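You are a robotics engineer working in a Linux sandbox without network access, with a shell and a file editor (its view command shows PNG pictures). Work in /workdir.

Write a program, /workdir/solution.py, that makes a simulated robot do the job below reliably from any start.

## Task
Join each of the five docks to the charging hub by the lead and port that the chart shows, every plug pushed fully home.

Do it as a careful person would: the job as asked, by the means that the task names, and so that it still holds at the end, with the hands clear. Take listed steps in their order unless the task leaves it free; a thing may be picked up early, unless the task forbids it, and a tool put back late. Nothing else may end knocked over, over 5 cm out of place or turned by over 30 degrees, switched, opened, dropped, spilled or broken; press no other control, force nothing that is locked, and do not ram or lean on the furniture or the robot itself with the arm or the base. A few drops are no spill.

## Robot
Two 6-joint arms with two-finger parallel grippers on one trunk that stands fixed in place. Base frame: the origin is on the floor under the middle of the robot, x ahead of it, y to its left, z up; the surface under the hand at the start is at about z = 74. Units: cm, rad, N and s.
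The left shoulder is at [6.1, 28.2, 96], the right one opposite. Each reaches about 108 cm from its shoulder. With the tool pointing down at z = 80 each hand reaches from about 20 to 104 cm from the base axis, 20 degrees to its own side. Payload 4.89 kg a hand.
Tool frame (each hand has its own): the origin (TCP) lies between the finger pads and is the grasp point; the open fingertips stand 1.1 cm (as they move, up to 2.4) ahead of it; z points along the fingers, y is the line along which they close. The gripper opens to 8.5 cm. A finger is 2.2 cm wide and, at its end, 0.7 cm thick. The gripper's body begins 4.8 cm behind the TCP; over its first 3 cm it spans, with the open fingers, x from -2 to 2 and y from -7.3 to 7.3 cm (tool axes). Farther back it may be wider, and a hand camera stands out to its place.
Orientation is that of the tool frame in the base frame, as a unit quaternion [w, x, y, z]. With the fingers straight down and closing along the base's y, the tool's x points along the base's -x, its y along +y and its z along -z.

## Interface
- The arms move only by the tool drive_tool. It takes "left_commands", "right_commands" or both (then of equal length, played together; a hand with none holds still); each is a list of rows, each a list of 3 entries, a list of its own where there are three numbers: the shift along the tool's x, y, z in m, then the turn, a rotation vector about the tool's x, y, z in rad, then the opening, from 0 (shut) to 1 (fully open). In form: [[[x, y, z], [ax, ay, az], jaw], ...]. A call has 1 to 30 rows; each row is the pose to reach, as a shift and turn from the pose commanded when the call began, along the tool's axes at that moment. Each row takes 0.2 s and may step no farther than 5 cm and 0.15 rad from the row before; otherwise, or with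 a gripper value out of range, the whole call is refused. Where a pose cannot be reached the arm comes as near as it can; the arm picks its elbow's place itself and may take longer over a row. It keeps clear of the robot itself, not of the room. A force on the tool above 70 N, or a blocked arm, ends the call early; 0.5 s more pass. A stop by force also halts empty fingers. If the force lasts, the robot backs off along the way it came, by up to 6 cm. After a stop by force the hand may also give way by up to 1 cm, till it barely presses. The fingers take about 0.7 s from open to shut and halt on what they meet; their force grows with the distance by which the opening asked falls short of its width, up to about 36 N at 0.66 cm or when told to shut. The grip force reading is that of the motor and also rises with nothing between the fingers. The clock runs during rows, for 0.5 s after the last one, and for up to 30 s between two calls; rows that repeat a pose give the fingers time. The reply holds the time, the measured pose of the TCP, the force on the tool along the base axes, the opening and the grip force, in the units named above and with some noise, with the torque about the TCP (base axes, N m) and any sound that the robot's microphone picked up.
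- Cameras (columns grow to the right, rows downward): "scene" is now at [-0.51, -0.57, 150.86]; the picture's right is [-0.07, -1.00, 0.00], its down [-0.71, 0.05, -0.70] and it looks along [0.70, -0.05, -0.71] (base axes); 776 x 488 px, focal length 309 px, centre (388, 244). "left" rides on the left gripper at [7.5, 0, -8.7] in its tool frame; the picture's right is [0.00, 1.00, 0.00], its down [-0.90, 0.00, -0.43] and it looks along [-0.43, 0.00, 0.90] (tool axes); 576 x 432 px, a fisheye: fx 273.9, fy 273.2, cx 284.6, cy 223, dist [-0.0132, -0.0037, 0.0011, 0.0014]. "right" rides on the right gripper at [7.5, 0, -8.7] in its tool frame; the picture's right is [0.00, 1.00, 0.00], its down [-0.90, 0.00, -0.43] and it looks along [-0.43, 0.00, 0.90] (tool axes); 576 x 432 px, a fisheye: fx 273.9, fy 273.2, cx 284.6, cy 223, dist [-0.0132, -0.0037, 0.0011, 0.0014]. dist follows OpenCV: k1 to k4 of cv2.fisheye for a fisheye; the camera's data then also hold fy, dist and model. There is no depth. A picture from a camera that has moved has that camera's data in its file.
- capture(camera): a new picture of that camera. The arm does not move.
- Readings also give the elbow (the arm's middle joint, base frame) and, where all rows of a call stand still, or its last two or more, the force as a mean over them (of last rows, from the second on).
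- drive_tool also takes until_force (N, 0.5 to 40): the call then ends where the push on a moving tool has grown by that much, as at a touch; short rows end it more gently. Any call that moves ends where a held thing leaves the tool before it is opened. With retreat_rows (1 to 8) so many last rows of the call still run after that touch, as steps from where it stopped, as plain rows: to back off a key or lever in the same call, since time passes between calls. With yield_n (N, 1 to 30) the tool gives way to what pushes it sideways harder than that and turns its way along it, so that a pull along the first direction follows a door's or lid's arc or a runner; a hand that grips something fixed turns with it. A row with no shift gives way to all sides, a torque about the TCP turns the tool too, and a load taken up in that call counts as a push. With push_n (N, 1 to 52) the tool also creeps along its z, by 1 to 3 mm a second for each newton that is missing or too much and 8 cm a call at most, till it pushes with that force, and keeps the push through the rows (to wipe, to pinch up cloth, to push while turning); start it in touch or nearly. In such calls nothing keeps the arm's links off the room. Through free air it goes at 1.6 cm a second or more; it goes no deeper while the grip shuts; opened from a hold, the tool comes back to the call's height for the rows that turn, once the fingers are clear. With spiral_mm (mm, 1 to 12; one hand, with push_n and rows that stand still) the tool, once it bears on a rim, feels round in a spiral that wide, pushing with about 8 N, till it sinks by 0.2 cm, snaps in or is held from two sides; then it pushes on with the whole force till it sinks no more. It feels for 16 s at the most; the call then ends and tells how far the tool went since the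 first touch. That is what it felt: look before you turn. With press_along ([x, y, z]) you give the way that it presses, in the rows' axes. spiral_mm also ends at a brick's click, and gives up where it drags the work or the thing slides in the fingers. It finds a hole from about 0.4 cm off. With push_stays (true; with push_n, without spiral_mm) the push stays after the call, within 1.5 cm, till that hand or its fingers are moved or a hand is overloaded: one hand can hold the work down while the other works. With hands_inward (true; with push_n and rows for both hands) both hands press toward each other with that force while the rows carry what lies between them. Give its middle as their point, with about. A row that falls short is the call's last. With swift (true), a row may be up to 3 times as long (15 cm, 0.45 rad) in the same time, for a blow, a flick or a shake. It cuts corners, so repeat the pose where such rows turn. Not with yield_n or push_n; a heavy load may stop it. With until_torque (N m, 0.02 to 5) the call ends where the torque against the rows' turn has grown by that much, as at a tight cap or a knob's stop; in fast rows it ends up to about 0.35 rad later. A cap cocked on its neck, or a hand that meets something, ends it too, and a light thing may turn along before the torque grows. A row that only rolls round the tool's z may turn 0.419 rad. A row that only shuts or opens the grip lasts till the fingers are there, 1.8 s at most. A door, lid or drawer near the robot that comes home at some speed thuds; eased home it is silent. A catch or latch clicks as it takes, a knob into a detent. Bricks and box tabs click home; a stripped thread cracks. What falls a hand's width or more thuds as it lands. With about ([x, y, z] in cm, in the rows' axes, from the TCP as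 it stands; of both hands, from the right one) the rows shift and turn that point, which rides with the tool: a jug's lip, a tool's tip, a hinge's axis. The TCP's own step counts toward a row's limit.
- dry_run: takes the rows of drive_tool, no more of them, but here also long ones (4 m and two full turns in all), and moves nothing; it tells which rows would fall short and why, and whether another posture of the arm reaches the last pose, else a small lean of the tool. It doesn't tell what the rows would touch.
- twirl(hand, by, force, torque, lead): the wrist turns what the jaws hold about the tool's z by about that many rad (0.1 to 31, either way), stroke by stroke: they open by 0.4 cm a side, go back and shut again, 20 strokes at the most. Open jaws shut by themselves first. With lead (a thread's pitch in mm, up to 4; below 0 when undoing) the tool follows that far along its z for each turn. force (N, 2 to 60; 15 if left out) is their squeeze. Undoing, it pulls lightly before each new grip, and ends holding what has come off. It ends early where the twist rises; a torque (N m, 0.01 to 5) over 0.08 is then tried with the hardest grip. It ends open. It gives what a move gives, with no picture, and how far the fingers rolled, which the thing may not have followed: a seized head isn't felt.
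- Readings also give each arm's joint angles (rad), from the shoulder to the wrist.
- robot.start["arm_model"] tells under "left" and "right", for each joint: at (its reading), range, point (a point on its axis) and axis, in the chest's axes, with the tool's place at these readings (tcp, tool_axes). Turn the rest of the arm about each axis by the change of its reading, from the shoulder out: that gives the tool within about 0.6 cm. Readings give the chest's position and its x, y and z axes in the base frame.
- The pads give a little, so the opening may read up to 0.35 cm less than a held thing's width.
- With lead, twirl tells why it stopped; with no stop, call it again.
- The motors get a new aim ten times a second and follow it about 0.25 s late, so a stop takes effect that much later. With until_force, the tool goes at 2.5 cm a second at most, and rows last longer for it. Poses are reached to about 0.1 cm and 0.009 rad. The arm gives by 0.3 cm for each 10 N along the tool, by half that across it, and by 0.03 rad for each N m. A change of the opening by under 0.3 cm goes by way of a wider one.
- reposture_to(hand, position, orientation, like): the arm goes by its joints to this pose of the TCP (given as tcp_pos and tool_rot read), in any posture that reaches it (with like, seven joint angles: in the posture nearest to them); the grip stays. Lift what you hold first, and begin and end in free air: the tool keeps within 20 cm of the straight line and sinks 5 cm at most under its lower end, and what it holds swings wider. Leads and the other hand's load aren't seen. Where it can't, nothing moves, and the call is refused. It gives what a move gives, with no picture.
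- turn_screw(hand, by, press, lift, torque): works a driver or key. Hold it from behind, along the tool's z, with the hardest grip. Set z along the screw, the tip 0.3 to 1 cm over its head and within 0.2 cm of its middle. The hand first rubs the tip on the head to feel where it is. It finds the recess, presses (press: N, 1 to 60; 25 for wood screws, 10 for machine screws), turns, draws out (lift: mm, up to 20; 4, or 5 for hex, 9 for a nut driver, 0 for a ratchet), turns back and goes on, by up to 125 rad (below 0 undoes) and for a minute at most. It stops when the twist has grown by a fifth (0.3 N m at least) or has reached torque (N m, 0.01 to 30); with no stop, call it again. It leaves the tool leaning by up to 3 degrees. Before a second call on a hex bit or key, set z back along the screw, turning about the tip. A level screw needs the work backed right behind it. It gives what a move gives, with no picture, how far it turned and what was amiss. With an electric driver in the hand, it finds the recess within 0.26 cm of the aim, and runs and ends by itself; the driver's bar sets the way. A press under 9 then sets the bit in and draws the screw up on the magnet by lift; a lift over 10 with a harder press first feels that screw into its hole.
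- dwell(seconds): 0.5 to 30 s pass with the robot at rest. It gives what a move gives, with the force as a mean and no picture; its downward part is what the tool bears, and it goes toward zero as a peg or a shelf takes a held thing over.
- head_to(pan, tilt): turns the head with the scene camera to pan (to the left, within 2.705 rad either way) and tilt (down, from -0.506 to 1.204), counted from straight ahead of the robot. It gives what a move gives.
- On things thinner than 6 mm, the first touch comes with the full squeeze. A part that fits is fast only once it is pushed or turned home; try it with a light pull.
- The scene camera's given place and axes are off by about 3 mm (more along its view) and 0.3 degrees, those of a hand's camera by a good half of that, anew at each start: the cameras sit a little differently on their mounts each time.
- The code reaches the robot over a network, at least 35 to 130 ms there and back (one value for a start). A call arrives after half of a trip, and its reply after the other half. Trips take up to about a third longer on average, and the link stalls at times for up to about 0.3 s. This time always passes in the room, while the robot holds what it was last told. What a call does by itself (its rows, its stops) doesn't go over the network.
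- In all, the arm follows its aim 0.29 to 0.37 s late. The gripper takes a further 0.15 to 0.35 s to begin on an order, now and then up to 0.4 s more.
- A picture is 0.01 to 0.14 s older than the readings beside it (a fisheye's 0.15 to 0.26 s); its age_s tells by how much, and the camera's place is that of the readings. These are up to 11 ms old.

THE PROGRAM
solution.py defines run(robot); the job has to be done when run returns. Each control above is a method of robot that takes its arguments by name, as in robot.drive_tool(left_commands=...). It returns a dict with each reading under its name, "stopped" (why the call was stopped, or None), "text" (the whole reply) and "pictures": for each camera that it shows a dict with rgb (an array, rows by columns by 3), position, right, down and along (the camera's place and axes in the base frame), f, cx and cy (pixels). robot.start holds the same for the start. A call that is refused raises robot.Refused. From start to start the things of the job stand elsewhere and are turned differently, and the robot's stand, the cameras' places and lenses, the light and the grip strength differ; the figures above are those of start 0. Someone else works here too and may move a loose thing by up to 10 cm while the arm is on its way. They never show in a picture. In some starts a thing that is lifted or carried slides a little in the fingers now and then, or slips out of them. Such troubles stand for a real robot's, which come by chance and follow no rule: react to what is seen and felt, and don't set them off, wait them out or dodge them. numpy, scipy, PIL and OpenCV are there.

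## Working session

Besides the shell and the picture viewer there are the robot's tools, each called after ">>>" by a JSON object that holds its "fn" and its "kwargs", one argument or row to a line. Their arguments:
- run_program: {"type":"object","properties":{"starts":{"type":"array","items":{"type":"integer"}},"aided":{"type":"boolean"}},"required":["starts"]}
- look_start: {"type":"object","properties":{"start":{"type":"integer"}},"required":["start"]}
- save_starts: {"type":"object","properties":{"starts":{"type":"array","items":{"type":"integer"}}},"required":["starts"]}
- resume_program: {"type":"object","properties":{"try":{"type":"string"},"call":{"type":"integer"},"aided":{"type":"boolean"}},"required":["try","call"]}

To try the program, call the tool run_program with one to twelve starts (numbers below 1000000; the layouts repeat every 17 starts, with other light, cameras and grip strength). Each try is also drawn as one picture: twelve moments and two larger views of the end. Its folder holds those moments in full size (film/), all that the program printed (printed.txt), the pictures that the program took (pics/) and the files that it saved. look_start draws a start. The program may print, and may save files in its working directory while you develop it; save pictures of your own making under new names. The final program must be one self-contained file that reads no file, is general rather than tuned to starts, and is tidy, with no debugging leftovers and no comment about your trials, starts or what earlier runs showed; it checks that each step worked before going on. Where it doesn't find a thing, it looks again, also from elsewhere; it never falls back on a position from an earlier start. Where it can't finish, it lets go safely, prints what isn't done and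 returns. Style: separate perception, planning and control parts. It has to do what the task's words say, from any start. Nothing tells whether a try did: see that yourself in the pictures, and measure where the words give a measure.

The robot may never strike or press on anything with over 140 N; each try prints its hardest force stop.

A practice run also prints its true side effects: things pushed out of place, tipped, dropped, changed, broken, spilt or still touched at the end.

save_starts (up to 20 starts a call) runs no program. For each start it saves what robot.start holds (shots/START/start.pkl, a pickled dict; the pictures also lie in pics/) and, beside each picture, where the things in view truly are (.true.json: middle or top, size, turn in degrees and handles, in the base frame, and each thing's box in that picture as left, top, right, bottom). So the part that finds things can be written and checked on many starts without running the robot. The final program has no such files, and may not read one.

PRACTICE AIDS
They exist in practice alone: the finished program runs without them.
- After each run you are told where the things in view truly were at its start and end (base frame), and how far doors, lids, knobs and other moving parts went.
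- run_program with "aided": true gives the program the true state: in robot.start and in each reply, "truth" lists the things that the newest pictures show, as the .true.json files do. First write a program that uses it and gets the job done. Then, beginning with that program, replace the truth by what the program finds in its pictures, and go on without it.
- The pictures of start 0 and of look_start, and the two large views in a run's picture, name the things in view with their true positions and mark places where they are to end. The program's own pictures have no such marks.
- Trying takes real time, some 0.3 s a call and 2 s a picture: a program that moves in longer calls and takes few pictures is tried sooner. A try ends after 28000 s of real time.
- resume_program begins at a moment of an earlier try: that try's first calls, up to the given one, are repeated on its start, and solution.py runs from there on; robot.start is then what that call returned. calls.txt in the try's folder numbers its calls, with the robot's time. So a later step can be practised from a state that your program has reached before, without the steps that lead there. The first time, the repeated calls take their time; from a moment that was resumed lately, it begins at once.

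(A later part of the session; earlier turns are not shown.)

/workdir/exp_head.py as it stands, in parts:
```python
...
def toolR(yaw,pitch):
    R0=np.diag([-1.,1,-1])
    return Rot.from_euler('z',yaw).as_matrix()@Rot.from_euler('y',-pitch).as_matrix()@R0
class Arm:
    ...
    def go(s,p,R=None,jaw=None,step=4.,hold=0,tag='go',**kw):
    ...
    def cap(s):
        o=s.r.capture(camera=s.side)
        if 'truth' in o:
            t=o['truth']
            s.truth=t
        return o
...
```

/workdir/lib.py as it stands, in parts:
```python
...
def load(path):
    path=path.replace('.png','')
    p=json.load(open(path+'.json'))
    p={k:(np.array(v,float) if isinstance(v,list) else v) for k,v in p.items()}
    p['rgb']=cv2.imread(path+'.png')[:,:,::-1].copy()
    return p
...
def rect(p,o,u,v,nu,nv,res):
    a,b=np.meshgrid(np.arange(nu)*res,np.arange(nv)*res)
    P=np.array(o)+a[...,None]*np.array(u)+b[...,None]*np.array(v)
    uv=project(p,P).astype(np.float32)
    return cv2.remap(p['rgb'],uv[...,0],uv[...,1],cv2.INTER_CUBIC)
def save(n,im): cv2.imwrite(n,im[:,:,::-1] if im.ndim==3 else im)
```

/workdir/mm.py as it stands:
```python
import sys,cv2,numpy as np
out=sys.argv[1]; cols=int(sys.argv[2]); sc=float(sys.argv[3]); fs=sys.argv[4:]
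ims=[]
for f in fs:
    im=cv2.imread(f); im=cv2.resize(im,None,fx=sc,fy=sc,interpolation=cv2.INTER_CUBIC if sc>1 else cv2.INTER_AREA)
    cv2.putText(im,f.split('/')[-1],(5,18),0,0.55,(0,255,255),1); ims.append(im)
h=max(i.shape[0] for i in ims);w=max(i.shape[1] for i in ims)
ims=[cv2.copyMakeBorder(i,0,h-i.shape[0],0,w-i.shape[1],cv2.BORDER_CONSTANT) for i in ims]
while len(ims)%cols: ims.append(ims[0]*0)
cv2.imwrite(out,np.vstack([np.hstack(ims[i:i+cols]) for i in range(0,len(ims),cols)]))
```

>>> {"fn": "run_program", "kwargs": {
  "starts": [0],
  "aided": true
}}

```text
start 0: the program ran to its end; ended at 66 s after 46 calls; force stops 0; side effects: ch blue lead a is still touched; picture: runs/004_start0/film.png
truly, at the start (base frame, cm): yellow lead middle [61.5, 6.0, 74.2]; yellow wide plug middle [69.6, 15.5, 74.4], turned -59.0 degrees; yellow small plug middle [73.6, 8.6, 74.4], turned -59.0 degrees; blue lead middle [67.0, 28.8, 74.2]; blue wide plug middle [78.2, 34.3, 74.4], turned -82.0 degrees; blue small plug middle [79.1, 26.3, 74.4], turned -82.0 degrees; white lead middle [61.7, -20.5, 74.2]; white wide plug middle [70.3, -11.4, 74.4], turned -62.0 degrees; white small plug middle [74.0, -18.4, 74.4], turned -62.0 degrees; red lead middle [66.4, -5.2, 74.2]; red wide plug middle [77.1, 1.3, 74.4], turned -77.0 degrees; red small plug middle [78.8, -6.5, 74.4], turned -77.0 degrees; green lead middle [63.7, -32.7, 74.2]; green wide plug middle [74.8, -26.8, 74.4], turned -80.0 degrees; green small plug middle [76.0, -34.7, 74.4], turned -80.0 degrees
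truly, at the end (base frame, cm): yellow lead middle [61.5, 6.0, 74.2]; yellow wide plug middle [69.6, 15.5, 74.4], turned -59.0 degrees; yellow small plug middle [73.6, 8.6, 74.4], turned -59.0 degrees; blue lead middle [71.6, 17.5, 75.2]; blue wide plug middle [83.6, 12.2, 78.0], turned -90.0 degrees; blue small plug middle [78.9, 25.7, 74.4], turned -49.0 degrees; white lead middle [61.7, -20.5, 74.2]; white wide plug middle [70.3, -11.4, 74.4], turned -62.0 degrees; white small plug middle [74.0, -18.4, 74.4], turned -62.0 degrees; red lead middle [66.4, -5.2, 74.2]; red wide plug middle [77.1, 1.3, 74.4], turned -77.0 degrees; red small plug middle [78.8, -6.5, 74.4], turned -77.0 degrees; green lead middle [63.7, -32.7, 74.2]; green wide plug middle [74.8, -26.8, 74.4], turned -80.0 degrees; green small plug middle [76.0, -34.7, 74.4], turned -80.0 degrees; charging chart middle [103.3, -4.1, 92.9], turned -92.0 degrees
2] T [0.02, 0.01, -0.01] w 1.68 35.7 []
in t 48.8 cmd [81.419 12.18  80.37 ] err [-0.079  0.11  -0.02 ] rot [-0.001  0.001  0.004] F [0.7, 0.6, -0.7] [-0.01, -0.13, -0.09] T [0.0, 0.02, -0.02] w 1.68 36.1 []
in t 50.3 cmd [81.569 12.18  80.37 ] err [-0.099  0.09  -0.01 ] rot [-0.001  0.001  0.004] F [0.4, 1.0, -0.3] [0.15, 0.19, 0.03] T [-0.03, 0.0, 0.01] w 1.68 35.6 []
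in t 51.9 cmd [81.719 12.18  80.37 ] err [-0.059  0.07   0.01 ] rot [-0.001  0.001  0.004] F [-0.8, 0.0, 0.1] [-0.13, -0.26, -0.48] T [-0.02, 0.0, 0.0] w 1.68 35.5 []
in t 53.4 cmd [81.869 12.18  80.37 ] err [-0.129  0.06   0.   ] rot [-0.001  0.001  0.004] F [0.4, -0.9, 0.2] [0.09, 0.16, -0.06] T [0.02, -0.01, 0.03] w 1.68 36.1 []
in t 55.0 cmd [82.019 12.18  80.37 ] err [-0.089  0.03  -0.02 ] rot [-0.001  0.003  0.004] F [-1.3, -0.5, -0.5] [-0.7, 0.21, -0.59] T [0.01, 0.06, -0.01] w 1.68 35.6 []
in t 56.5 cmd [82.169 12.18  80.37 ] err [-0.129  0.04  -0.01 ] rot [-0.001  0.005  0.004] F [-2.3, -0.3, -0.1] [-2.16, 0.33, -0.37] T [0.03, 0.04, 0.01] w 1.68 35.8 []
in t 58.0 cmd [82.319 12.18  80.37 ] err [-0.199  0.02   0.   ] rot [-0.001  0.005  0.004] F [-3.9, 0.7, 0.0] [-4.18, 0.27, 0.2] T [0.03, 0.06, 0.03] w 1.68 35.4 []
in t 59.6 cmd [82.469 12.18  80.37 ] err [-0.299  0.03   0.   ] rot [-0.002  0.007  0.002] F [-6.4, -0.8, 1.2] [-5.9, -0.65, 0.59] T [0.0, 0.11, -0.01] w 1.68 35.3 []
in t 61.1 cmd [82.619 12.18  80.37 ] err [-0.329  0.03  -0.01 ] rot [-0.     0.011  0.002] F [-8.5, 0.3, 1.3] [-7.97, -0.05, 1.23] T [-0.01, 0.19, -0.02] w 1.68 35.6 []
in t 62.6 cmd [82.769 12.18  80.37 ] err [-0.399  0.02  -0.02 ] rot [-0.     0.011  0.002] F [-11.2, -0.4, 2.2] [-11.03, -0.21, 1.73] T [-0.01, 0.21, -0.04] w 1.68 35.9 []
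in t 64.2 cmd [82.919 12.18  80.37 ] err [-0.499  0.02  -0.01 ] rot [-0.     0.013  0.002] F [-12.6, -0.2, 1.3] [-12.67, -0.2, 2.07] T [0.03, 0.23, 0.0] w 1.68 35.8 []
in t 65.7 cmd [83.069 12.18  80.37 ] err [-0.369  0.01  -0.01 ] rot [0.001 0.011 0.004] F [-10.4, 2.4, 1.8] [-9.91, 1.12, 1.87] T [0.04, 0.16, 0.02] w 1.68 35.8 ['heard: snap']
[{'name': 'blue lead', 'centre': [71.6, 17.5, 75.2], 'corners': [[64.0, 18.2, 74.3], [65.0, 15.7, 74.2], [81.5, 12.2, 78.0], [77.4, 24.4, 74.4]], 'top_z': 78.0}, {'name': 'blue wide plug', 'centre': [83.6, 12.2, 78.0], 'size': [1.7, 0.9, 4.4], 'yaw': -90.0, 'tilt': 90, 'foot_top_z': [77.5, 78.5]}, {'name': 'blue small plug', 'centre': [78.9, 25.7, 74.4], 'size': [1.4, 0.8, 4.2], 'yaw': -49.0, 'tilt': 90, 'foot_top_z': [74.0, 74.8]}]
```

```bash
cd /workdir; cut -c1-260 runs/004_start0/printed.txt | head -32; python3 mm.py v/a.png 3 1.1 $(ls runs/004_start0/pics/*left.png | tail -n 9)
```

```text
<class 'list'> [{'name': 'yellow lead', 'centre': [61.5, 6.0, 74.2], 'corners': [[53.9, 4.6, 74.2], [57.2, 0.1, 74.2], [71.9, 7.6, 74.4], [67.8, 14.4, 74.4]], 'top_z': 74.5}, {'name': 'yellow wide plug', 'centre': [69.6, 15.5, 74.4], 'size': [1.7, 0.9, 4.4], '
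go t 2.1 cmd [ 45. -45. 105.] err [-0.15  0.   -0.14] rot [ 0.004 -0.002  0.   ] F [0.2, 0.1, -0.4] None T [-0.01, -0.01, 0.0] w 8.51 0.1 []
go t 5.1 cmd [55. 40. 80.] err [-0.01  0.01  0.1 ] rot [-0.004 -0.004  0.   ] F [0.1, -0.2, 0.4] [0.66, 0.28, -0.29] T [-0.01, -0.02, 0.04] w 0.0 27.9 []
go t 6.7 cmd [55.  40.  77.2] err [-0.01  0.01  0.03] rot [-0.004 -0.004  0.   ] F [0.3, -0.2, -0.3] [0.4, -0.01, -0.05] T [-0.01, -0.02, 0.02] w 0.0 27.9 []
touch t 9.6 cmd [55.  40.  75.5] err [0.02 0.01 0.88] rot [-0.004 -0.002  0.   ] F [-0.7, -0.2, 0.4] None T [0.03, 0.01, 0.0] w 0.0 28.1 ["stopped in row 12 (left hand): the force on the tool changed by as much as was asked; the commanded pose now lies on the 
go t 11.1 cmd [55.02 40.01 76.38] err [0. 0. 0.] rot [-0.004 -0.004  0.   ] F [0.1, 0.2, -0.4] [-0.05, 0.0, -0.01] T [0.04, 0.01, 0.0] w 0.0 27.9 []
go t 12.7 cmd [55.  40.  77.2] err [-0.03  0.02  0.03] rot [-0.004 -0.004  0.   ] F [-0.5, -0.7, -0.8] [-0.05, 0.2, -0.05] T [-0.01, 0.02, 0.0] w 1.68 0.0 []
touch t 15.7 cmd [55.  40.  75.5] err [-0.02 -0.01  0.92] rot [-0.002 -0.002  0.   ] F [-0.8, 0.6, 0.3] None T [0.01, -0.01, -0.01] w 1.68 0.1 ["stopped in row 12 (left hand): the force on the tool changed by as much as was asked; the commanded pose now lies o
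go t 17.2 cmd [54.98 39.99 76.42] err [-0.01 -0.01  0.01] rot [-0.004 -0.004  0.   ] F [0.0, -0.3, -0.2] [-0.1, -0.09, 0.18] T [-0.01, 0.02, -0.01] w 1.68 0.1 []
go t 18.8 cmd [55.  40.  77.2] err [-0.01 -0.02  0.01] rot [-0.004 -0.004  0.   ] F [-0.3, -0.3, -0.4] [0.12, -0.07, 0.15] T [0.02, -0.01, 0.02] w 3.0 0.0 []
touch t 21.6 cmd [55.  40.  75.5] err [ 0.01 -0.02  0.86] rot [-0.002 -0.002  0.   ] F [-1.1, -0.2, -0.3] None T [-0.01, -0.02, 0.0] w 3.0 0.1 ["stopped in row 11 (left hand): the force on the tool changed by as much as was asked; the commanded pose now lies o
go t 23.1 cmd [55.01 39.98 76.36] err [0. 0. 0.] rot [-0.004 -0.004  0.   ] F [0.4, 0.3, 0.3] [-0.08, 0.12, -0.06] T [-0.01, 0.02, 0.01] w 3.0 0.0 []
go t 25.0 cmd [55. 40. 78.] err [ 0.   -0.05  0.03] rot [0.    0.001 0.   ] F [0.4, 0.0, -0.3] [0.13, 0.0, 0.09] T [0.04, -0.01, -0.02] w 1.7 0.0 []
touch t 28.8 cmd [55.  40.  75.5] err [ 0.02 -0.03  1.15] rot [0.    0.001 0.   ] F [-0.3, -0.3, 0.1] None T [0.03, -0.02, 0.0] w 1.7 0.0 ["stopped in row 16 (left hand): the force on the tool changed by as much as was asked; the commanded pose now lies on the
go t 30.4 cmd [55.02 39.97 76.65] err [0. 0. 0.] rot [0.    0.001 0.   ] F [-0.2, 0.8, 0.7] [0.1, 0.14, 0.1] T [0.01, 0.0, 0.0] w 1.7 0.0 []
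go t 31.5 cmd [55. 40. 82.] err [-0.1   0.07  0.01] rot [0.    0.001 0.   ] F [-0.1, 0.2, -0.6] None T [0.0, -0.02, 0.02] w 2.99 0.0 []
go t 33.9 cmd [77.297 34.173 80.77 ] err [-0.047 -0.083 -0.01 ] rot [-0.003 -0.    -0.002] F [0.9, 0.1, -0.2] [0.87, 0.03, -0.26] T [0.01, 0.02, -0.01] w 2.99 0.0 []
go t 35.2 cmd [77.297 34.173 77.77 ] err [-0.027  0.037 -0.03 ] rot [-0.003 -0.    -0.002] F [-0.4, -0.8, -0.1] [0.4, 0.11, 0.04] T [0.0, -0.03, 0.03] w 2.99 0.0 []
go t 36.8 cmd [77.297 34.173 76.77 ] err [-0.017  0.027 -0.02 ] rot [-0.    -0.002 -0.002] F [-0.7, 0.0, 0.3] [-0.04, 0.37, -0.04] T [0.01, 0.03, 0.02] w 2.99 0.1 []
shut t 38.8 cmd [77.297 34.173 76.77 ] err [-0.007  0.027 -0.02 ] rot [-0.003 -0.    -0.002] F [0.3, 0.1, 0.5] [0.01, 0.17, 0.0] T [-0.01, -0.03, 0.0] w 1.7 35.3 []
go t 40.8 cmd [77.297 34.173 80.37 ] err [-0.057  0.017  0.   ] rot [-0.002 -0.002 -0.002] F [-0.2, 0.6, -0.1] [-0.16, 0.07, -0.18] T [0.03, 0.01, 0.01] w 1.7 35.8 []
[{'name': 'blue lead', 'centre': [67.1, 28.8, 75.1], 'corners': [[60.1, 30.9, 74.4], [60.7, 25.1, 74.2], [77.1, 26.1, 74.4], [76.1, 34.1, 78.1]], 'top_z': 78.1}, {'name': 'blue wide plug', 'centre': [78.2, 34.3, 78.1], 'size': [1.7, 0.9, 4.4], 'yaw': -82.0, 't
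go t 44.4 cmd [78.569 12.18  80.37 ] err [-0.049  0.04   0.02 ] rot [-0.001  0.001  0.004] F [0.5, -0.2, 0.3] [0.19, -0.08, 0.13] T [0.01, -0.01, -0.02] w 1.7 35.5 []
[{'name': 'blue lead', 'centre': [69.6, 18.0, 75.2], 'corners': [[63.3, 20.6, 74.4], [62.9, 16.8, 74.2], [77.3, 12.2, 78.1], [77.4, 24.5, 74.4]], 'top_z': 78.1}, {'name': 'blue wide plug', 'centre': [79.4, 12.2, 78.1], 'size': [1.7, 0.9, 4.4], 'yaw': -90.0, 't
go t 45.8 cmd [80.569 12.18  80.37 ] err [-0.159  0.09  -0.01 ] rot [-0.001  0.001  0.004] F [-0.5, -0.4, -0.3] [0.43, 0.0, -0.05] T [0.01, 0.01, -0.03] w 1.68 36.2 []
go t 47.2 cmd [81.269 12.18  80.37 ] err [-0.119  0.11  -0.02 ] rot [-0.001  0.001  0.004] F [0.4, 0.2, 0.4] [0.12, 0.1, -0.22] T [0.02, 0.01, -0.01] w 1.68 35.7 []
in t 48.8 cmd [81.419 12.18  80.37 ] err [-0.079  0.11  -0.02 ] rot [-0.001  0.001  0.004] F [0.7, 0.6, -0.7] [-0.01, -0.13, -0.09] T [0.0, 0.02, -0.02] w 1.68 36.1 []
in t 50.3 cmd [81.569 12.18  80.37 ] err [-0.099  0.09  -0.01 ] rot [-0.001  0.001  0.004] F [0.4, 1.0, -0.3] [0.15, 0.19, 0.03] T [-0.03, 0.0, 0.01] w 1.68 35.6 []
in t 51.9 cmd [81.719 12.18  80.37 ] err [-0.059  0.07   0.01 ] rot [-0.001  0.001  0.004] F [-0.8, 0.0, 0.1] [-0.13, -0.26, -0.48] T [-0.02, 0.0, 0.0] w 1.68 35.5 []
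in t 53.4 cmd [81.869 12.18  80.37 ] err [-0.129  0.06   0.   ] rot [-0.001  0.001  0.004] F [0.4, -0.9, 0.2] [0.09, 0.16, -0.06] T [0.02, -0.01, 0.03] w 1.68 36.1 []
in t 55.0 cmd [82.019 12.18  80.37 ] err [-0.089  0.03  -0.02 ] rot [-0.001  0.003  0.004] F [-1.3, -0.5, -0.5] [-0.7, 0.21, -0.59] T [0.01, 0.06, -0.01] w 1.68 35.6 []
in t 56.5 cmd [82.169 12.18  80.37 ] err [-0.129  0.04  -0.01 ] rot [-0.001  0.005  0.004] F [-2.3, -0.3, -0.1] [-2.16, 0.33, -0.37] T [0.03, 0.04, 0.01] w 1.68 35.8 []
```

View /workdir/v/a.png

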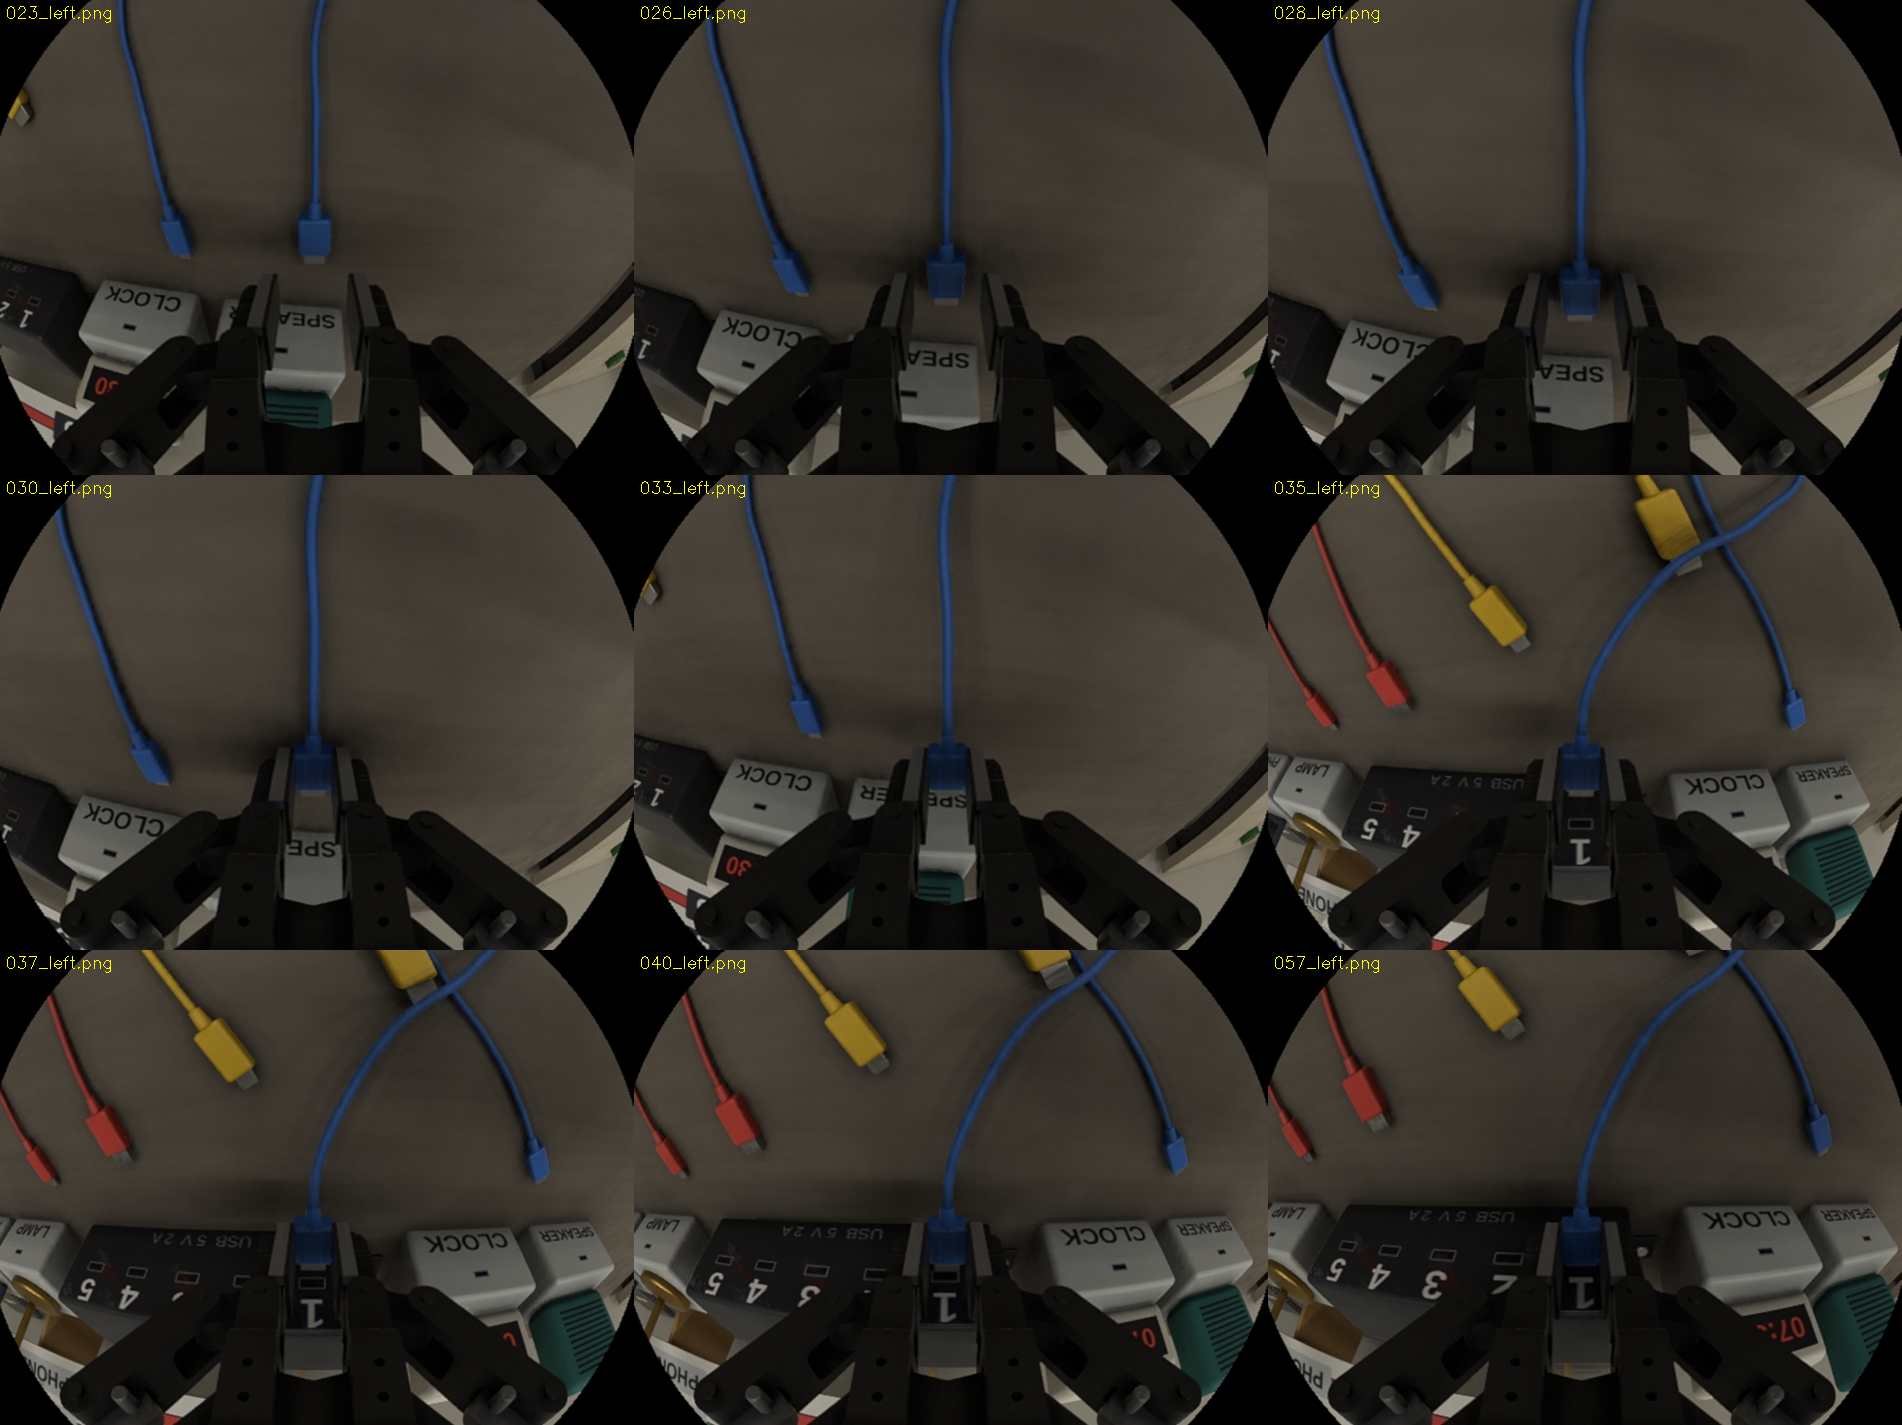

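```bash
cd /workdir; cat runs/004_start0/calls.txt | sed -n 26,46p | tr '\n' ';'; cat exp_head.py > solution.py; cat >> solution.py <<'E'
def tr(o,n):
    return [(t['centre'],t['yaw'],t['tilt']) for t in o.get('truth',[]) if t['name']==n]
def run(robot):
    L=Arm(robot,'left',jaw=0.)
    L.R=toolR(0,0.3)
    print(robot.start['text'])
    p0=L.p.copy()
    for k in range(3):
        o=L.go(L.p+[0.3,0,0],hold=3,tag='more')
    print(tr(L.cap(),'blue wide plug'))
    for k in range(12):
        o=L.go(L.p-[0.25,0,0],hold=2,tag='out')
    print(tr(L.cap(),'blue wide plug'))
    base=np.array([81.0,p0[1],p0[2]])
    for dy,dz in ((0.15,0),(0.3,0),(0,0.12),(0,0.25),(0,-0.15),(0,-0.3)):
        L.go(base+[0,dy,dz],hold=2,tag=f'--- {dy} {dz}')
        o=L.go(base+[2.6,dy,dz],step=0.1,until_force=6,tag='in')
        o=L.go(L.p+[0.2,0,0],hold=3,tag='in2')
        L.go(base+[0,dy,dz],step=0.5,tag='back')
    print(tr(L.cap(),'blue wide plug'))
E
```

```text
26 40.8 s capture;27 44.4 s drive_tool;28 44.4 s capture;29 45.8 s drive_tool;30 45.8 s capture;31 47.2 s drive_tool;32 47.2 s capture;33 47.2 s capture;34 48.8 s drive_tool;35 50.3 s drive_tool;36 51.9 s drive_tool;37 53.4 s drive_tool;38 55.0 s drive_tool;39 56.5 s drive_tool;40 58.0 s drive_tool;41 59.6 s drive_tool;42 61.1 s drive_tool;43 62.6 s drive_tool;44 64.2 s drive_tool;45 65.7 s drive_tool;46 65.8 s capture;
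```

>>> {"fn": "resume_program", "kwargs": {
  "try": "runs/004_start0",
  "call": 45,
  "aided": true
}}

```text
start 0: the program ran to its end; ended at 133 s after 42 calls; force stops 0; side effects: ch blue lead a is still touched; picture: runs/005_start0/film.png
truly, at the start (base frame, cm): yellow lead middle [61.5, 6.0, 74.2]; yellow wide plug middle [69.6, 15.5, 74.4], turned -59.0 degrees; yellow small plug middle [73.6, 8.6, 74.4], turned -59.0 degrees; blue lead middle [67.0, 28.8, 74.2]; blue wide plug middle [78.2, 34.3, 74.4], turned -82.0 degrees; blue small plug middle [79.1, 26.3, 74.4], turned -82.0 degrees; white lead middle [61.7, -20.5, 74.2]; white wide plug middle [70.3, -11.4, 74.4], turned -62.0 degrees; white small plug middle [74.0, -18.4, 74.4], turned -62.0 degrees; red lead middle [66.4, -5.2, 74.2]; red wide plug middle [77.1, 1.3, 74.4], turned -77.0 degrees; red small plug middle [78.8, -6.5, 74.4], turned -77.0 degrees; green lead middle [63.7, -32.7, 74.2]; green wide plug middle [74.8, -26.8, 74.4], turned -80.0 degrees; green small plug middle [76.0, -34.7, 74.4], turned -80.0 degrees
truly, at the end (base frame, cm): yellow lead middle [61.5, 6.0, 74.2]; yellow wide plug middle [69.6, 15.5, 74.4], turned -59.0 degrees; yellow small plug middle [73.6, 8.6, 74.4], turned -59.0 degrees; blue lead middle [70.9, 17.6, 75.0]; blue wide plug middle [81.8, 12.2, 77.7], turned -90.0 degrees; blue small plug middle [79.0, 25.7, 74.4], turned -46.0 degrees; white lead middle [61.7, -20.5, 74.2]; white wide plug middle [70.3, -11.4, 74.4], turned -62.0 degrees; white small plug middle [74.0, -18.4, 74.4], turned -62.0 degrees; red lead middle [66.4, -5.2, 74.2]; red wide plug middle [77.1, 1.3, 74.4], turned -77.0 degrees;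 red small plug middle [78.8, -6.5, 74.4], turned -77.0 degrees; green lead middle [63.7, -32.7, 74.2]; green wide plug middle [74.8, -26.8, 74.4], turned -80.0 degrees; green small plug middle [76.0, -34.7, 74.4], turned -80.0 degrees; charging chart middle [103.3, -4.1, 92.9], turned -92.0 degrees
0.004 -0.003  0.001] F [0.2, 0.2, 0.4] None T [-0.01, -0.03, 0.0] w 1.67 36.2 []
--- 0 0.25 t 111.0 cmd [81.   12.19 80.63] err [-0.03 -0.02  0.08] rot [-0.004 -0.003  0.001] F [1.1, 0.0, 0.6] [-0.41, 0.14, -0.28] T [0.01, -0.05, 0.04] w 1.67 36.6 []
in t 114.5 cmd [83.6  12.19 80.63] err [-1.58 -0.03  0.13] rot [-0.004  0.005  0.001] F [-1.9, -0.2, 0.1] None T [-0.03, -0.01, -0.02] w 1.67 35.6 ["stopped in row 15 (left hand): the force on the tool changed by as much as was asked; the commanded pose now lies on the row's line, as far along as the tool got"]
in2 t 116.0 cmd [82.22 12.16 80.76] err [-0.17  0.04 -0.01] rot [-0.006  0.009 -0.001] F [-6.1, -0.1, -0.3] [-5.57, -0.9, 0.21] T [0.01, 0.14, -0.04] w 1.67 35.9 []
back t 117.3 cmd [81.   12.19 80.63] err [ 0.08  0.09 -0.02] rot [-0.004  0.003  0.001] F [0.1, -0.2, -0.5] None T [-0.02, 0.0, 0.0] w 1.67 36.0 []
--- 0 -0.15 t 118.7 cmd [81.   12.19 80.23] err [ 0.1   0.09 -0.01] rot [-0.004  0.003  0.001] F [0.0, 0.7, -0.4] [0.06, 0.06, 0.02] T [0.0, -0.01, -0.01] w 1.67 35.9 []
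in t 122.4 cmd [83.6  12.19 80.23] err [-1.33  0.01  0.05] rot [-0.006  0.001 -0.001] F [2.3, -1.1, -0.1] None T [-0.01, -0.04, -0.02] w 1.67 35.4 ["stopped in row 16 (left hand): the force on the tool changed by as much as was asked; the commanded pose now lies on the row's line, as far along as the tool got"]
in2 t 123.9 cmd [82.47 12.2  80.28] err [-0.2  -0.01  0.  ] rot [-0.004  0.003  0.001] F [-3.4, 0.4, 2.9] [-3.1, 0.61, 2.68] T [-0.02, -0.04, -0.02] w 1.67 36.1 []
back t 125.2 cmd [81.   12.19 80.23] err [-0.07  0.04 -0.05] rot [-0.004  0.003  0.001] F [-0.3, -0.1, -0.1] None T [0.03, 0.0, 0.01] w 1.67 35.6 []
--- 0 -0.3 t 126.6 cmd [81.   12.19 80.08] err [-0.09 -0.02  0.  ] rot [-0.004  0.003  0.001] F [-0.1, 0.7, -0.2] [0.18, 0.06, 0.02] T [0.03, 0.0, 0.02] w 1.67 36.2 []
in t 130.2 cmd [83.6  12.19 80.08] err [-1.57 -0.01 -0.12] rot [-0.006  0.005 -0.001] F [-1.6, -0.4, -0.7] None T [0.01, 0.04, 0.02] w 1.67 36.1 ["stopped in row 15 (left hand): the force on the tool changed by as much as was asked; the commanded pose now lies on the row's line, as far along as the tool got"]
in2 t 131.7 cmd [82.23 12.18 79.96] err [-0.17  0.01  0.01] rot [-0.006  0.009 -0.003] F [-6.9, -1.0, 0.1] [-5.91, -0.13, -0.08] T [-0.01, 0.16, -0.04] w 1.67 35.4 []
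back t 133.1 cmd [81.   12.19 80.08] err [0.05 0.02 0.01] rot [-0.006  0.001 -0.001] F [0.2, 0.1, -1.0] None T [0.01, -0.01, -0.01] w 1.67 36.0 []
[([81.8, 12.2, 77.7], -90.0, 92)]
```

```bash
cd /workdir; cut -c1-330 runs/005*/printed.txt | sed 's/stopped in row \([0-9]*\) (left hand): the force on the tool changed by as much as was asked/STOP\1/'
```

```text
t: 65.5
left_tcp_pos: [82.75, 12.19, 80.38]
left_tool_rot: [0.146, 0.002, 0.989, 0.0]
left_force: [-10.0, -0.6, 1.0]
left_mean force: [-9.94, 0.07, 1.61]
left_wrist_torque: [0.0, 0.21, 0.0]
left_gripper_width: 1.67
left_finger_force: 35.3
left_joint angles: [0.225, 0.883, 0.0, 1.293, 2.461, 1.634, 0.213]
left_elbow: [37.79, 33.99, 122.81]
right_tcp_pos: [44.89, -44.95, 104.85]
right_tool_rot: [0.0, 0.0, 1.0, 0.0]
right_force: [0.3, -0.3, -0.2]
right_mean force: [0.05, -0.19, -0.08]
right_wrist_torque: [0.0, -0.01, 0.02]
right_gripper_width: 8.51
right_finger_force: 0.1
right_joint angles: [-0.426, -0.281, 0.0, 2.051, 1.77, 1.571, -0.426]
right_elbow: [-4.47, -36.36, 136.76]
left joints allow a turn about the tool's z of: [3.142, -2.793]
chest position: [-0.02, -0.0, 96.0]
chest axes: [[1.0, 0.0, 0.0003], [0.0, 1.0, 0.0], [-0.0003, 0.0, 1.0]]
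head pan, tilt: [-0.07, 0.791]
heard: snap
more t 67.0 cmd [83.05 12.19 80.38] err [-0.25  0.02  0.01] rot [ 0.001  0.013 -0.004] F [-16.2, 0.2, 3.1] [-14.84, 0.44, 2.79] T [0.01, 0.28, 0.04] w 1.67 35.2 []
more t 68.5 cmd [83.35 12.19 80.38] err [-0.52  0.01  0.03] rot [ 0.003  0.021 -0.004] F [-25.2, 2.1, 4.0] [-24.48, 2.08, 4.39] T [0.05, 0.43, 0.03] w 1.67 35.7 []
more t 70.1 cmd [83.65 12.19 80.38] err [-0.68 -0.01 -0.02] rot [ 0.003  0.027 -0.004] F [-29.1, 3.4, 3.9] [-29.88, 3.35, 3.89] T [0.04, 0.6, 0.01] w 1.67 35.1 []
[([83.7, 12.2, 78.0], -90.0, 90)]
out t 71.5 cmd [83.4  12.19 80.38] err [-0.45  0.   -0.04] rot [ 0.003  0.021 -0.004] F [-22.7, 1.7, 2.3] [-22.92, 1.99, 3.05] T [0.02, 0.45, -0.03] w 1.67 36.2 []
out t 72.8 cmd [83.15 12.19 80.38] err [-0.22  0.   -0.06] rot [ 0.001  0.013 -0.006] F [-12.3, 2.1, 2.1] [-13.75, 1.68, 2.35] T [0.02, 0.3, -0.02] w 1.67 35.2 []
out t 74.2 cmd [82.9  12.19 80.38] err [ 0.01  0.01 -0.06] rot [ 0.003  0.007 -0.004] F [-7.3, 0.7, 1.6] [-7.26, 1.32, 1.19] T [0.0, 0.16, -0.04] w 1.67 35.8 []
out t 75.5 cmd [82.65 12.19 80.38] err [ 0.25  0.01 -0.07] rot [ 0.001 -0.001 -0.004] F [-0.2, -0.1, 0.0] [-1.33, 0.25, 0.13] T [-0.02, 0.08, -0.05] w 1.67 35.8 []
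out t 76.8 cmd [82.4  12.19 80.38] err [ 0.46  0.02 -0.09] rot [-0.001 -0.009 -0.004] F [9.3, -1.2, -1.4] [8.24, -1.59, -1.97] T [-0.05, -0.19, -0.07] w 1.67 35.4 []
out t 78.2 cmd [82.15 12.19 80.38] err [ 0.46  0.04 -0.09] rot [-0.001 -0.007 -0.004] F [9.3, -1.6, -3.0] [9.82, -1.67, -3.26] T [-0.04, -0.13, -0.05] w 1.67 35.7 []
out t 79.5 cmd [81.9  12.19 80.38] err [ 0.24  0.01 -0.08] rot [ 0.002  0.001 -0.002] F [0.1, 0.2, -2.6] [3.48, 0.47, -2.54] T [0.01, 0.06, 0.04] w 1.67 36.0 ['heard: pop']
out t 80.9 cmd [81.65 12.19 80.38] err [0.24 0.01 0.  ] rot [ 0.    -0.001 -0.002] F [0.7, 0.4, 0.3] [-0.03, 0.18, -0.82] T [0.0, -0.01, 0.0] w 1.67 36.4 []
out t 82.2 cmd [81.4  12.19 80.38] err [ 0.22  0.02 -0.05] rot [ 0.    -0.001 -0.002] F [0.4, -0.3, -0.3] [0.25, -0.02, -0.06] T [0.02, 0.0, -0.02] w 1.67 35.5 []
out t 83.5 cmd [81.15 12.19 80.38] err [ 0.29  0.02 -0.03] rot [ 0.    -0.001 -0.002] F [0.4, -0.2, -0.2] [-0.26, 0.26, -0.3] T [0.01, -0.02, -0.01] w 1.67 35.6 []
out t 84.9 cmd [80.9  12.19 80.38] err [ 0.23 -0.06 -0.05] rot [ 0.    -0.001 -0.002] F [-0.8, -0.1, 0.3] [0.03, 0.23, -0.12] T [-0.03, 0.03, 0.0] w 1.67 35.7 []
out t 86.2 cmd [80.65 12.19 80.38] err [ 0.21 -0.01 -0.04] rot [ 0.    -0.001 -0.002] F [-0.1, -0.3, 0.3] [-0.29, -0.14, 0.19] T [0.03, -0.01, -0.03] w 1.67 35.8 []
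[([81.7, 12.2, 78.0], -90.0, 91)]
--- 0.15 0 t 87.6 cmd [81.   12.34 80.38] err [ 0.16  0.   -0.07] rot [ 0.    -0.001 -0.002] F [-0.8, 0.5, -0.5] [0.28, -0.01, -0.24] T [-0.03, -0.01, 0.01] w 1.67 35.9 []
in t 91.0 cmd [83.6  12.34 80.38] err [-1.35 -0.06 -0.07] rot [-0.001  0.003 -0.004] F [-0.1, -1.4, 0.6] None T [-0.03, -0.03, -0.04] w 1.67 35.7 ["STOP14; the commanded pose now lies on the row's line, as far along as the tool got"]
in2 t 92.5 cmd [82.45 12.28 80.31] err [-0.2  -0.01  0.01] rot [-0.004  0.005 -0.001] F [-6.1, -1.9, 0.6] [-5.59, -2.07, 0.79] T [-0.03, 0.15, -0.07] w 1.67 36.0 []
back t 93.9 cmd [81.   12.34 80.38] err [-0.06  0.07  0.  ] rot [-0.002  0.001  0.002] F [-0.5, -0.4, 0.0] None T [0.02, -0.02, 0.0] w 1.67 35.6 []
--- 0.3 0 t 95.2 cmd [81.   12.49 80.38] err [-0.01  0.07  0.02] rot [-0.002  0.001  0.002] F [0.3, -0.3, 0.3] [-0.01, -0.12, -0.22] T [-0.01, 0.01, 0.0] w 1.67 36.0 []
in t 98.5 cmd [83.6  12.49 80.38] err [-1.63  0.08  0.01] rot [-0.002  0.001  0.002] F [-1.5, 0.7, 0.0] None T [-0.01, 0.03, 0.02] w 1.67 36.0 ["STOP14; the commanded pose now lies on the row's line, as far along as the tool got"]
in2 t 100.1 cmd [82.17 12.57 80.39] err [-0.18 -0.02  0.01] rot [-0.003  0.005  0.004] F [-6.8, 0.8, 0.8] [-6.33, 0.69, 0.51] T [0.03, 0.12, 0.03] w 1.67 36.2 []
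back t 101.4 cmd [81.   12.49 80.38] err [ 0.02 -0.02  0.  ] rot [-0.002 -0.001  0.002] F [-0.2, 0.5, -0.4] None T [0.02, 0.01, 0.01] w 1.67 35.7 []
--- 0 0.12 t 102.8 cmd [81.   12.19 80.5 ] err [ 0.05 -0.03 -0.02] rot [-0.002 -0.001  0.002] F [0.4, 1.1, -0.3] [0.17, 0.17, 0.06] T [-0.03, 0.0, 0.01] w 1.67 35.6 []
in t 106.5 cmd [83.6  12.19 80.5 ] err [-1.29 -0.01 -0.07] rot [-0.004  0.007  0.001] F [-0.2, -1.0, -1.5] None T [-0.02, 0.0, -0.01] w 1.67 35.5 ["STOP16; the commanded pose now lies on the row's line, as far along as the tool got"]
in2 t 108.1 cmd [82.51 12.18 80.43] err [-0.2  0.   0. ] rot [-0.004  0.007  0.001] F [-6.0, 1.6, -0.6] [-5.68, 1.01, -1.32] T [0.05, 0.14, 0.03] w 1.67 36.0 []
back t 109.6 cmd [81.   12.19 80.5 ] err [-0.04 -0.02  0.04] rot [-0.004 -0.003  0.001] F [0.2, 0.2, 0.4] None T [-0.01, -0.03, 0.0] w 1.67 36.2 []
--- 0 0.25 t 111.0 cmd [81.   12.19 80.63] err [-0.03 -0.02  0.08] rot [-0.004 -0.003  0.001] F [1.1, 0.0, 0.6] [-0.41, 0.14, -0.28] T [0.01, -0.05, 0.04] w 1.67 36.6 []
in t 114.5 cmd [83.6  12.19 80.63] err [-1.58 -0.03  0.13] rot [-0.004  0.005  0.001] F [-1.9, -0.2, 0.1] None T [-0.03, -0.01, -0.02] w 1.67 35.6 ["STOP15; the commanded pose now lies on the row's line, as far along as the tool got"]
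in2 t 116.0 cmd [82.22 12.16 80.76] err [-0.17  0.04 -0.01] rot [-0.006  0.009 -0.001] F [-6.1, -0.1, -0.3] [-5.57, -0.9, 0.21] T [0.01, 0.14, -0.04] w 1.67 35.9 []
back t 117.3 cmd [81.   12.19 80.63] err [ 0.08  0.09 -0.02] rot [-0.004  0.003  0.001] F [0.1, -0.2, -0.5] None T [-0.02, 0.0, 0.0] w 1.67 36.0 []
--- 0 -0.15 t 118.7 cmd [81.   12.19 80.23] err [ 0.1   0.09 -0.01] rot [-0.004  0.003  0.001] F [0.0, 0.7, -0.4] [0.06, 0.06, 0.02] T [0.0, -0.01, -0.01] w 1.67 35.9 []
in t 122.4 cmd [83.6  12.19 80.23] err [-1.33  0.01  0.05] rot [-0.006  0.001 -0.001] F [2.3, -1.1, -0.1] None T [-0.01, -0.04, -0.02] w 1.67 35.4 ["STOP16; the commanded pose now lies on the row's line, as far along as the tool got"]
in2 t 123.9 cmd [82.47 12.2  80.28] err [-0.2  -0.01  0.  ] rot [-0.004  0.003  0.001] F [-3.4, 0.4, 2.9] [-3.1, 0.61, 2.68] T [-0.02, -0.04, -0.02] w 1.67 36.1 []
back t 125.2 cmd [81.   12.19 80.23] err [-0.07  0.04 -0.05] rot [-0.004  0.003  0.001] F [-0.3, -0.1, -0.1] None T [0.03, 0.0, 0.01] w 1.67 35.6 []
--- 0 -0.3 t 126.6 cmd [81.   12.19 80.08] err [-0.09 -0.02  0.  ] rot [-0.004  0.003  0.001] F [-0.1, 0.7, -0.2] [0.18, 0.06, 0.02] T [0.03, 0.0, 0.02] w 1.67 36.2 []
in t 130.2 cmd [83.6  12.19 80.08] err [-1.57 -0.01 -0.12] rot [-0.006  0.005 -0.001] F [-1.6, -0.4, -0.7] None T [0.01, 0.04, 0.02] w 1.67 36.1 ["STOP15; the commanded pose now lies on the row's line, as far along as the tool got"]
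in2 t 131.7 cmd [82.23 12.18 79.96] err [-0.17  0.01  0.01] rot [-0.006  0.009 -0.003] F [-6.9, -1.0, 0.1] [-5.91, -0.13, -0.08] T [-0.01, 0.16, -0.04] w 1.67 35.4 []
back t 133.1 cmd [81.   12.19 80.08] err [0.05 0.02 0.01] rot [-0.006  0.001 -0.001] F [0.2, 0.1, -1.0] None T [0.01, -0.01, -0.01] w 1.67 36.0 []
[([81.8, 12.2, 77.7], -90.0, 92)]
```

```bash
cd /workdir; python3 - <<'E'
from lib import *
ims=[]
for s in range(17):
    p=load(f'shots/{s}/pics/000_scene')
    im=rect(p,[100,65,74],[0,-1,0],[-1,0,0],int(130/0.28),int(68/0.28),0.28)
    im=(255*(im/255.)**0.7).astype(np.uint8)
    for x in (90,80,70,60,50,40): cv2.line(im,(0,int((100-x)/.28)),(12,int((100-x)/.28)),(255,255,0),1)
    cv2.line(im,(0,int(15/.28)),(470,int(15/.28)),(0,255,255),1)
    cv2.line(im,(int(65/.28),0),(int(65/.28),240),(0,255,255),1)
    cv2.putText(im,str(s),(15,230),0,.7,(255,255,0),2)
    ims.append(im)
ims+=[ims[0]*0]*3
save('v/a.png',np.vstack([np.hstack(ims[i:i+4]) for i in range(0,20,4)]))
E
```

```text
(no output)
```

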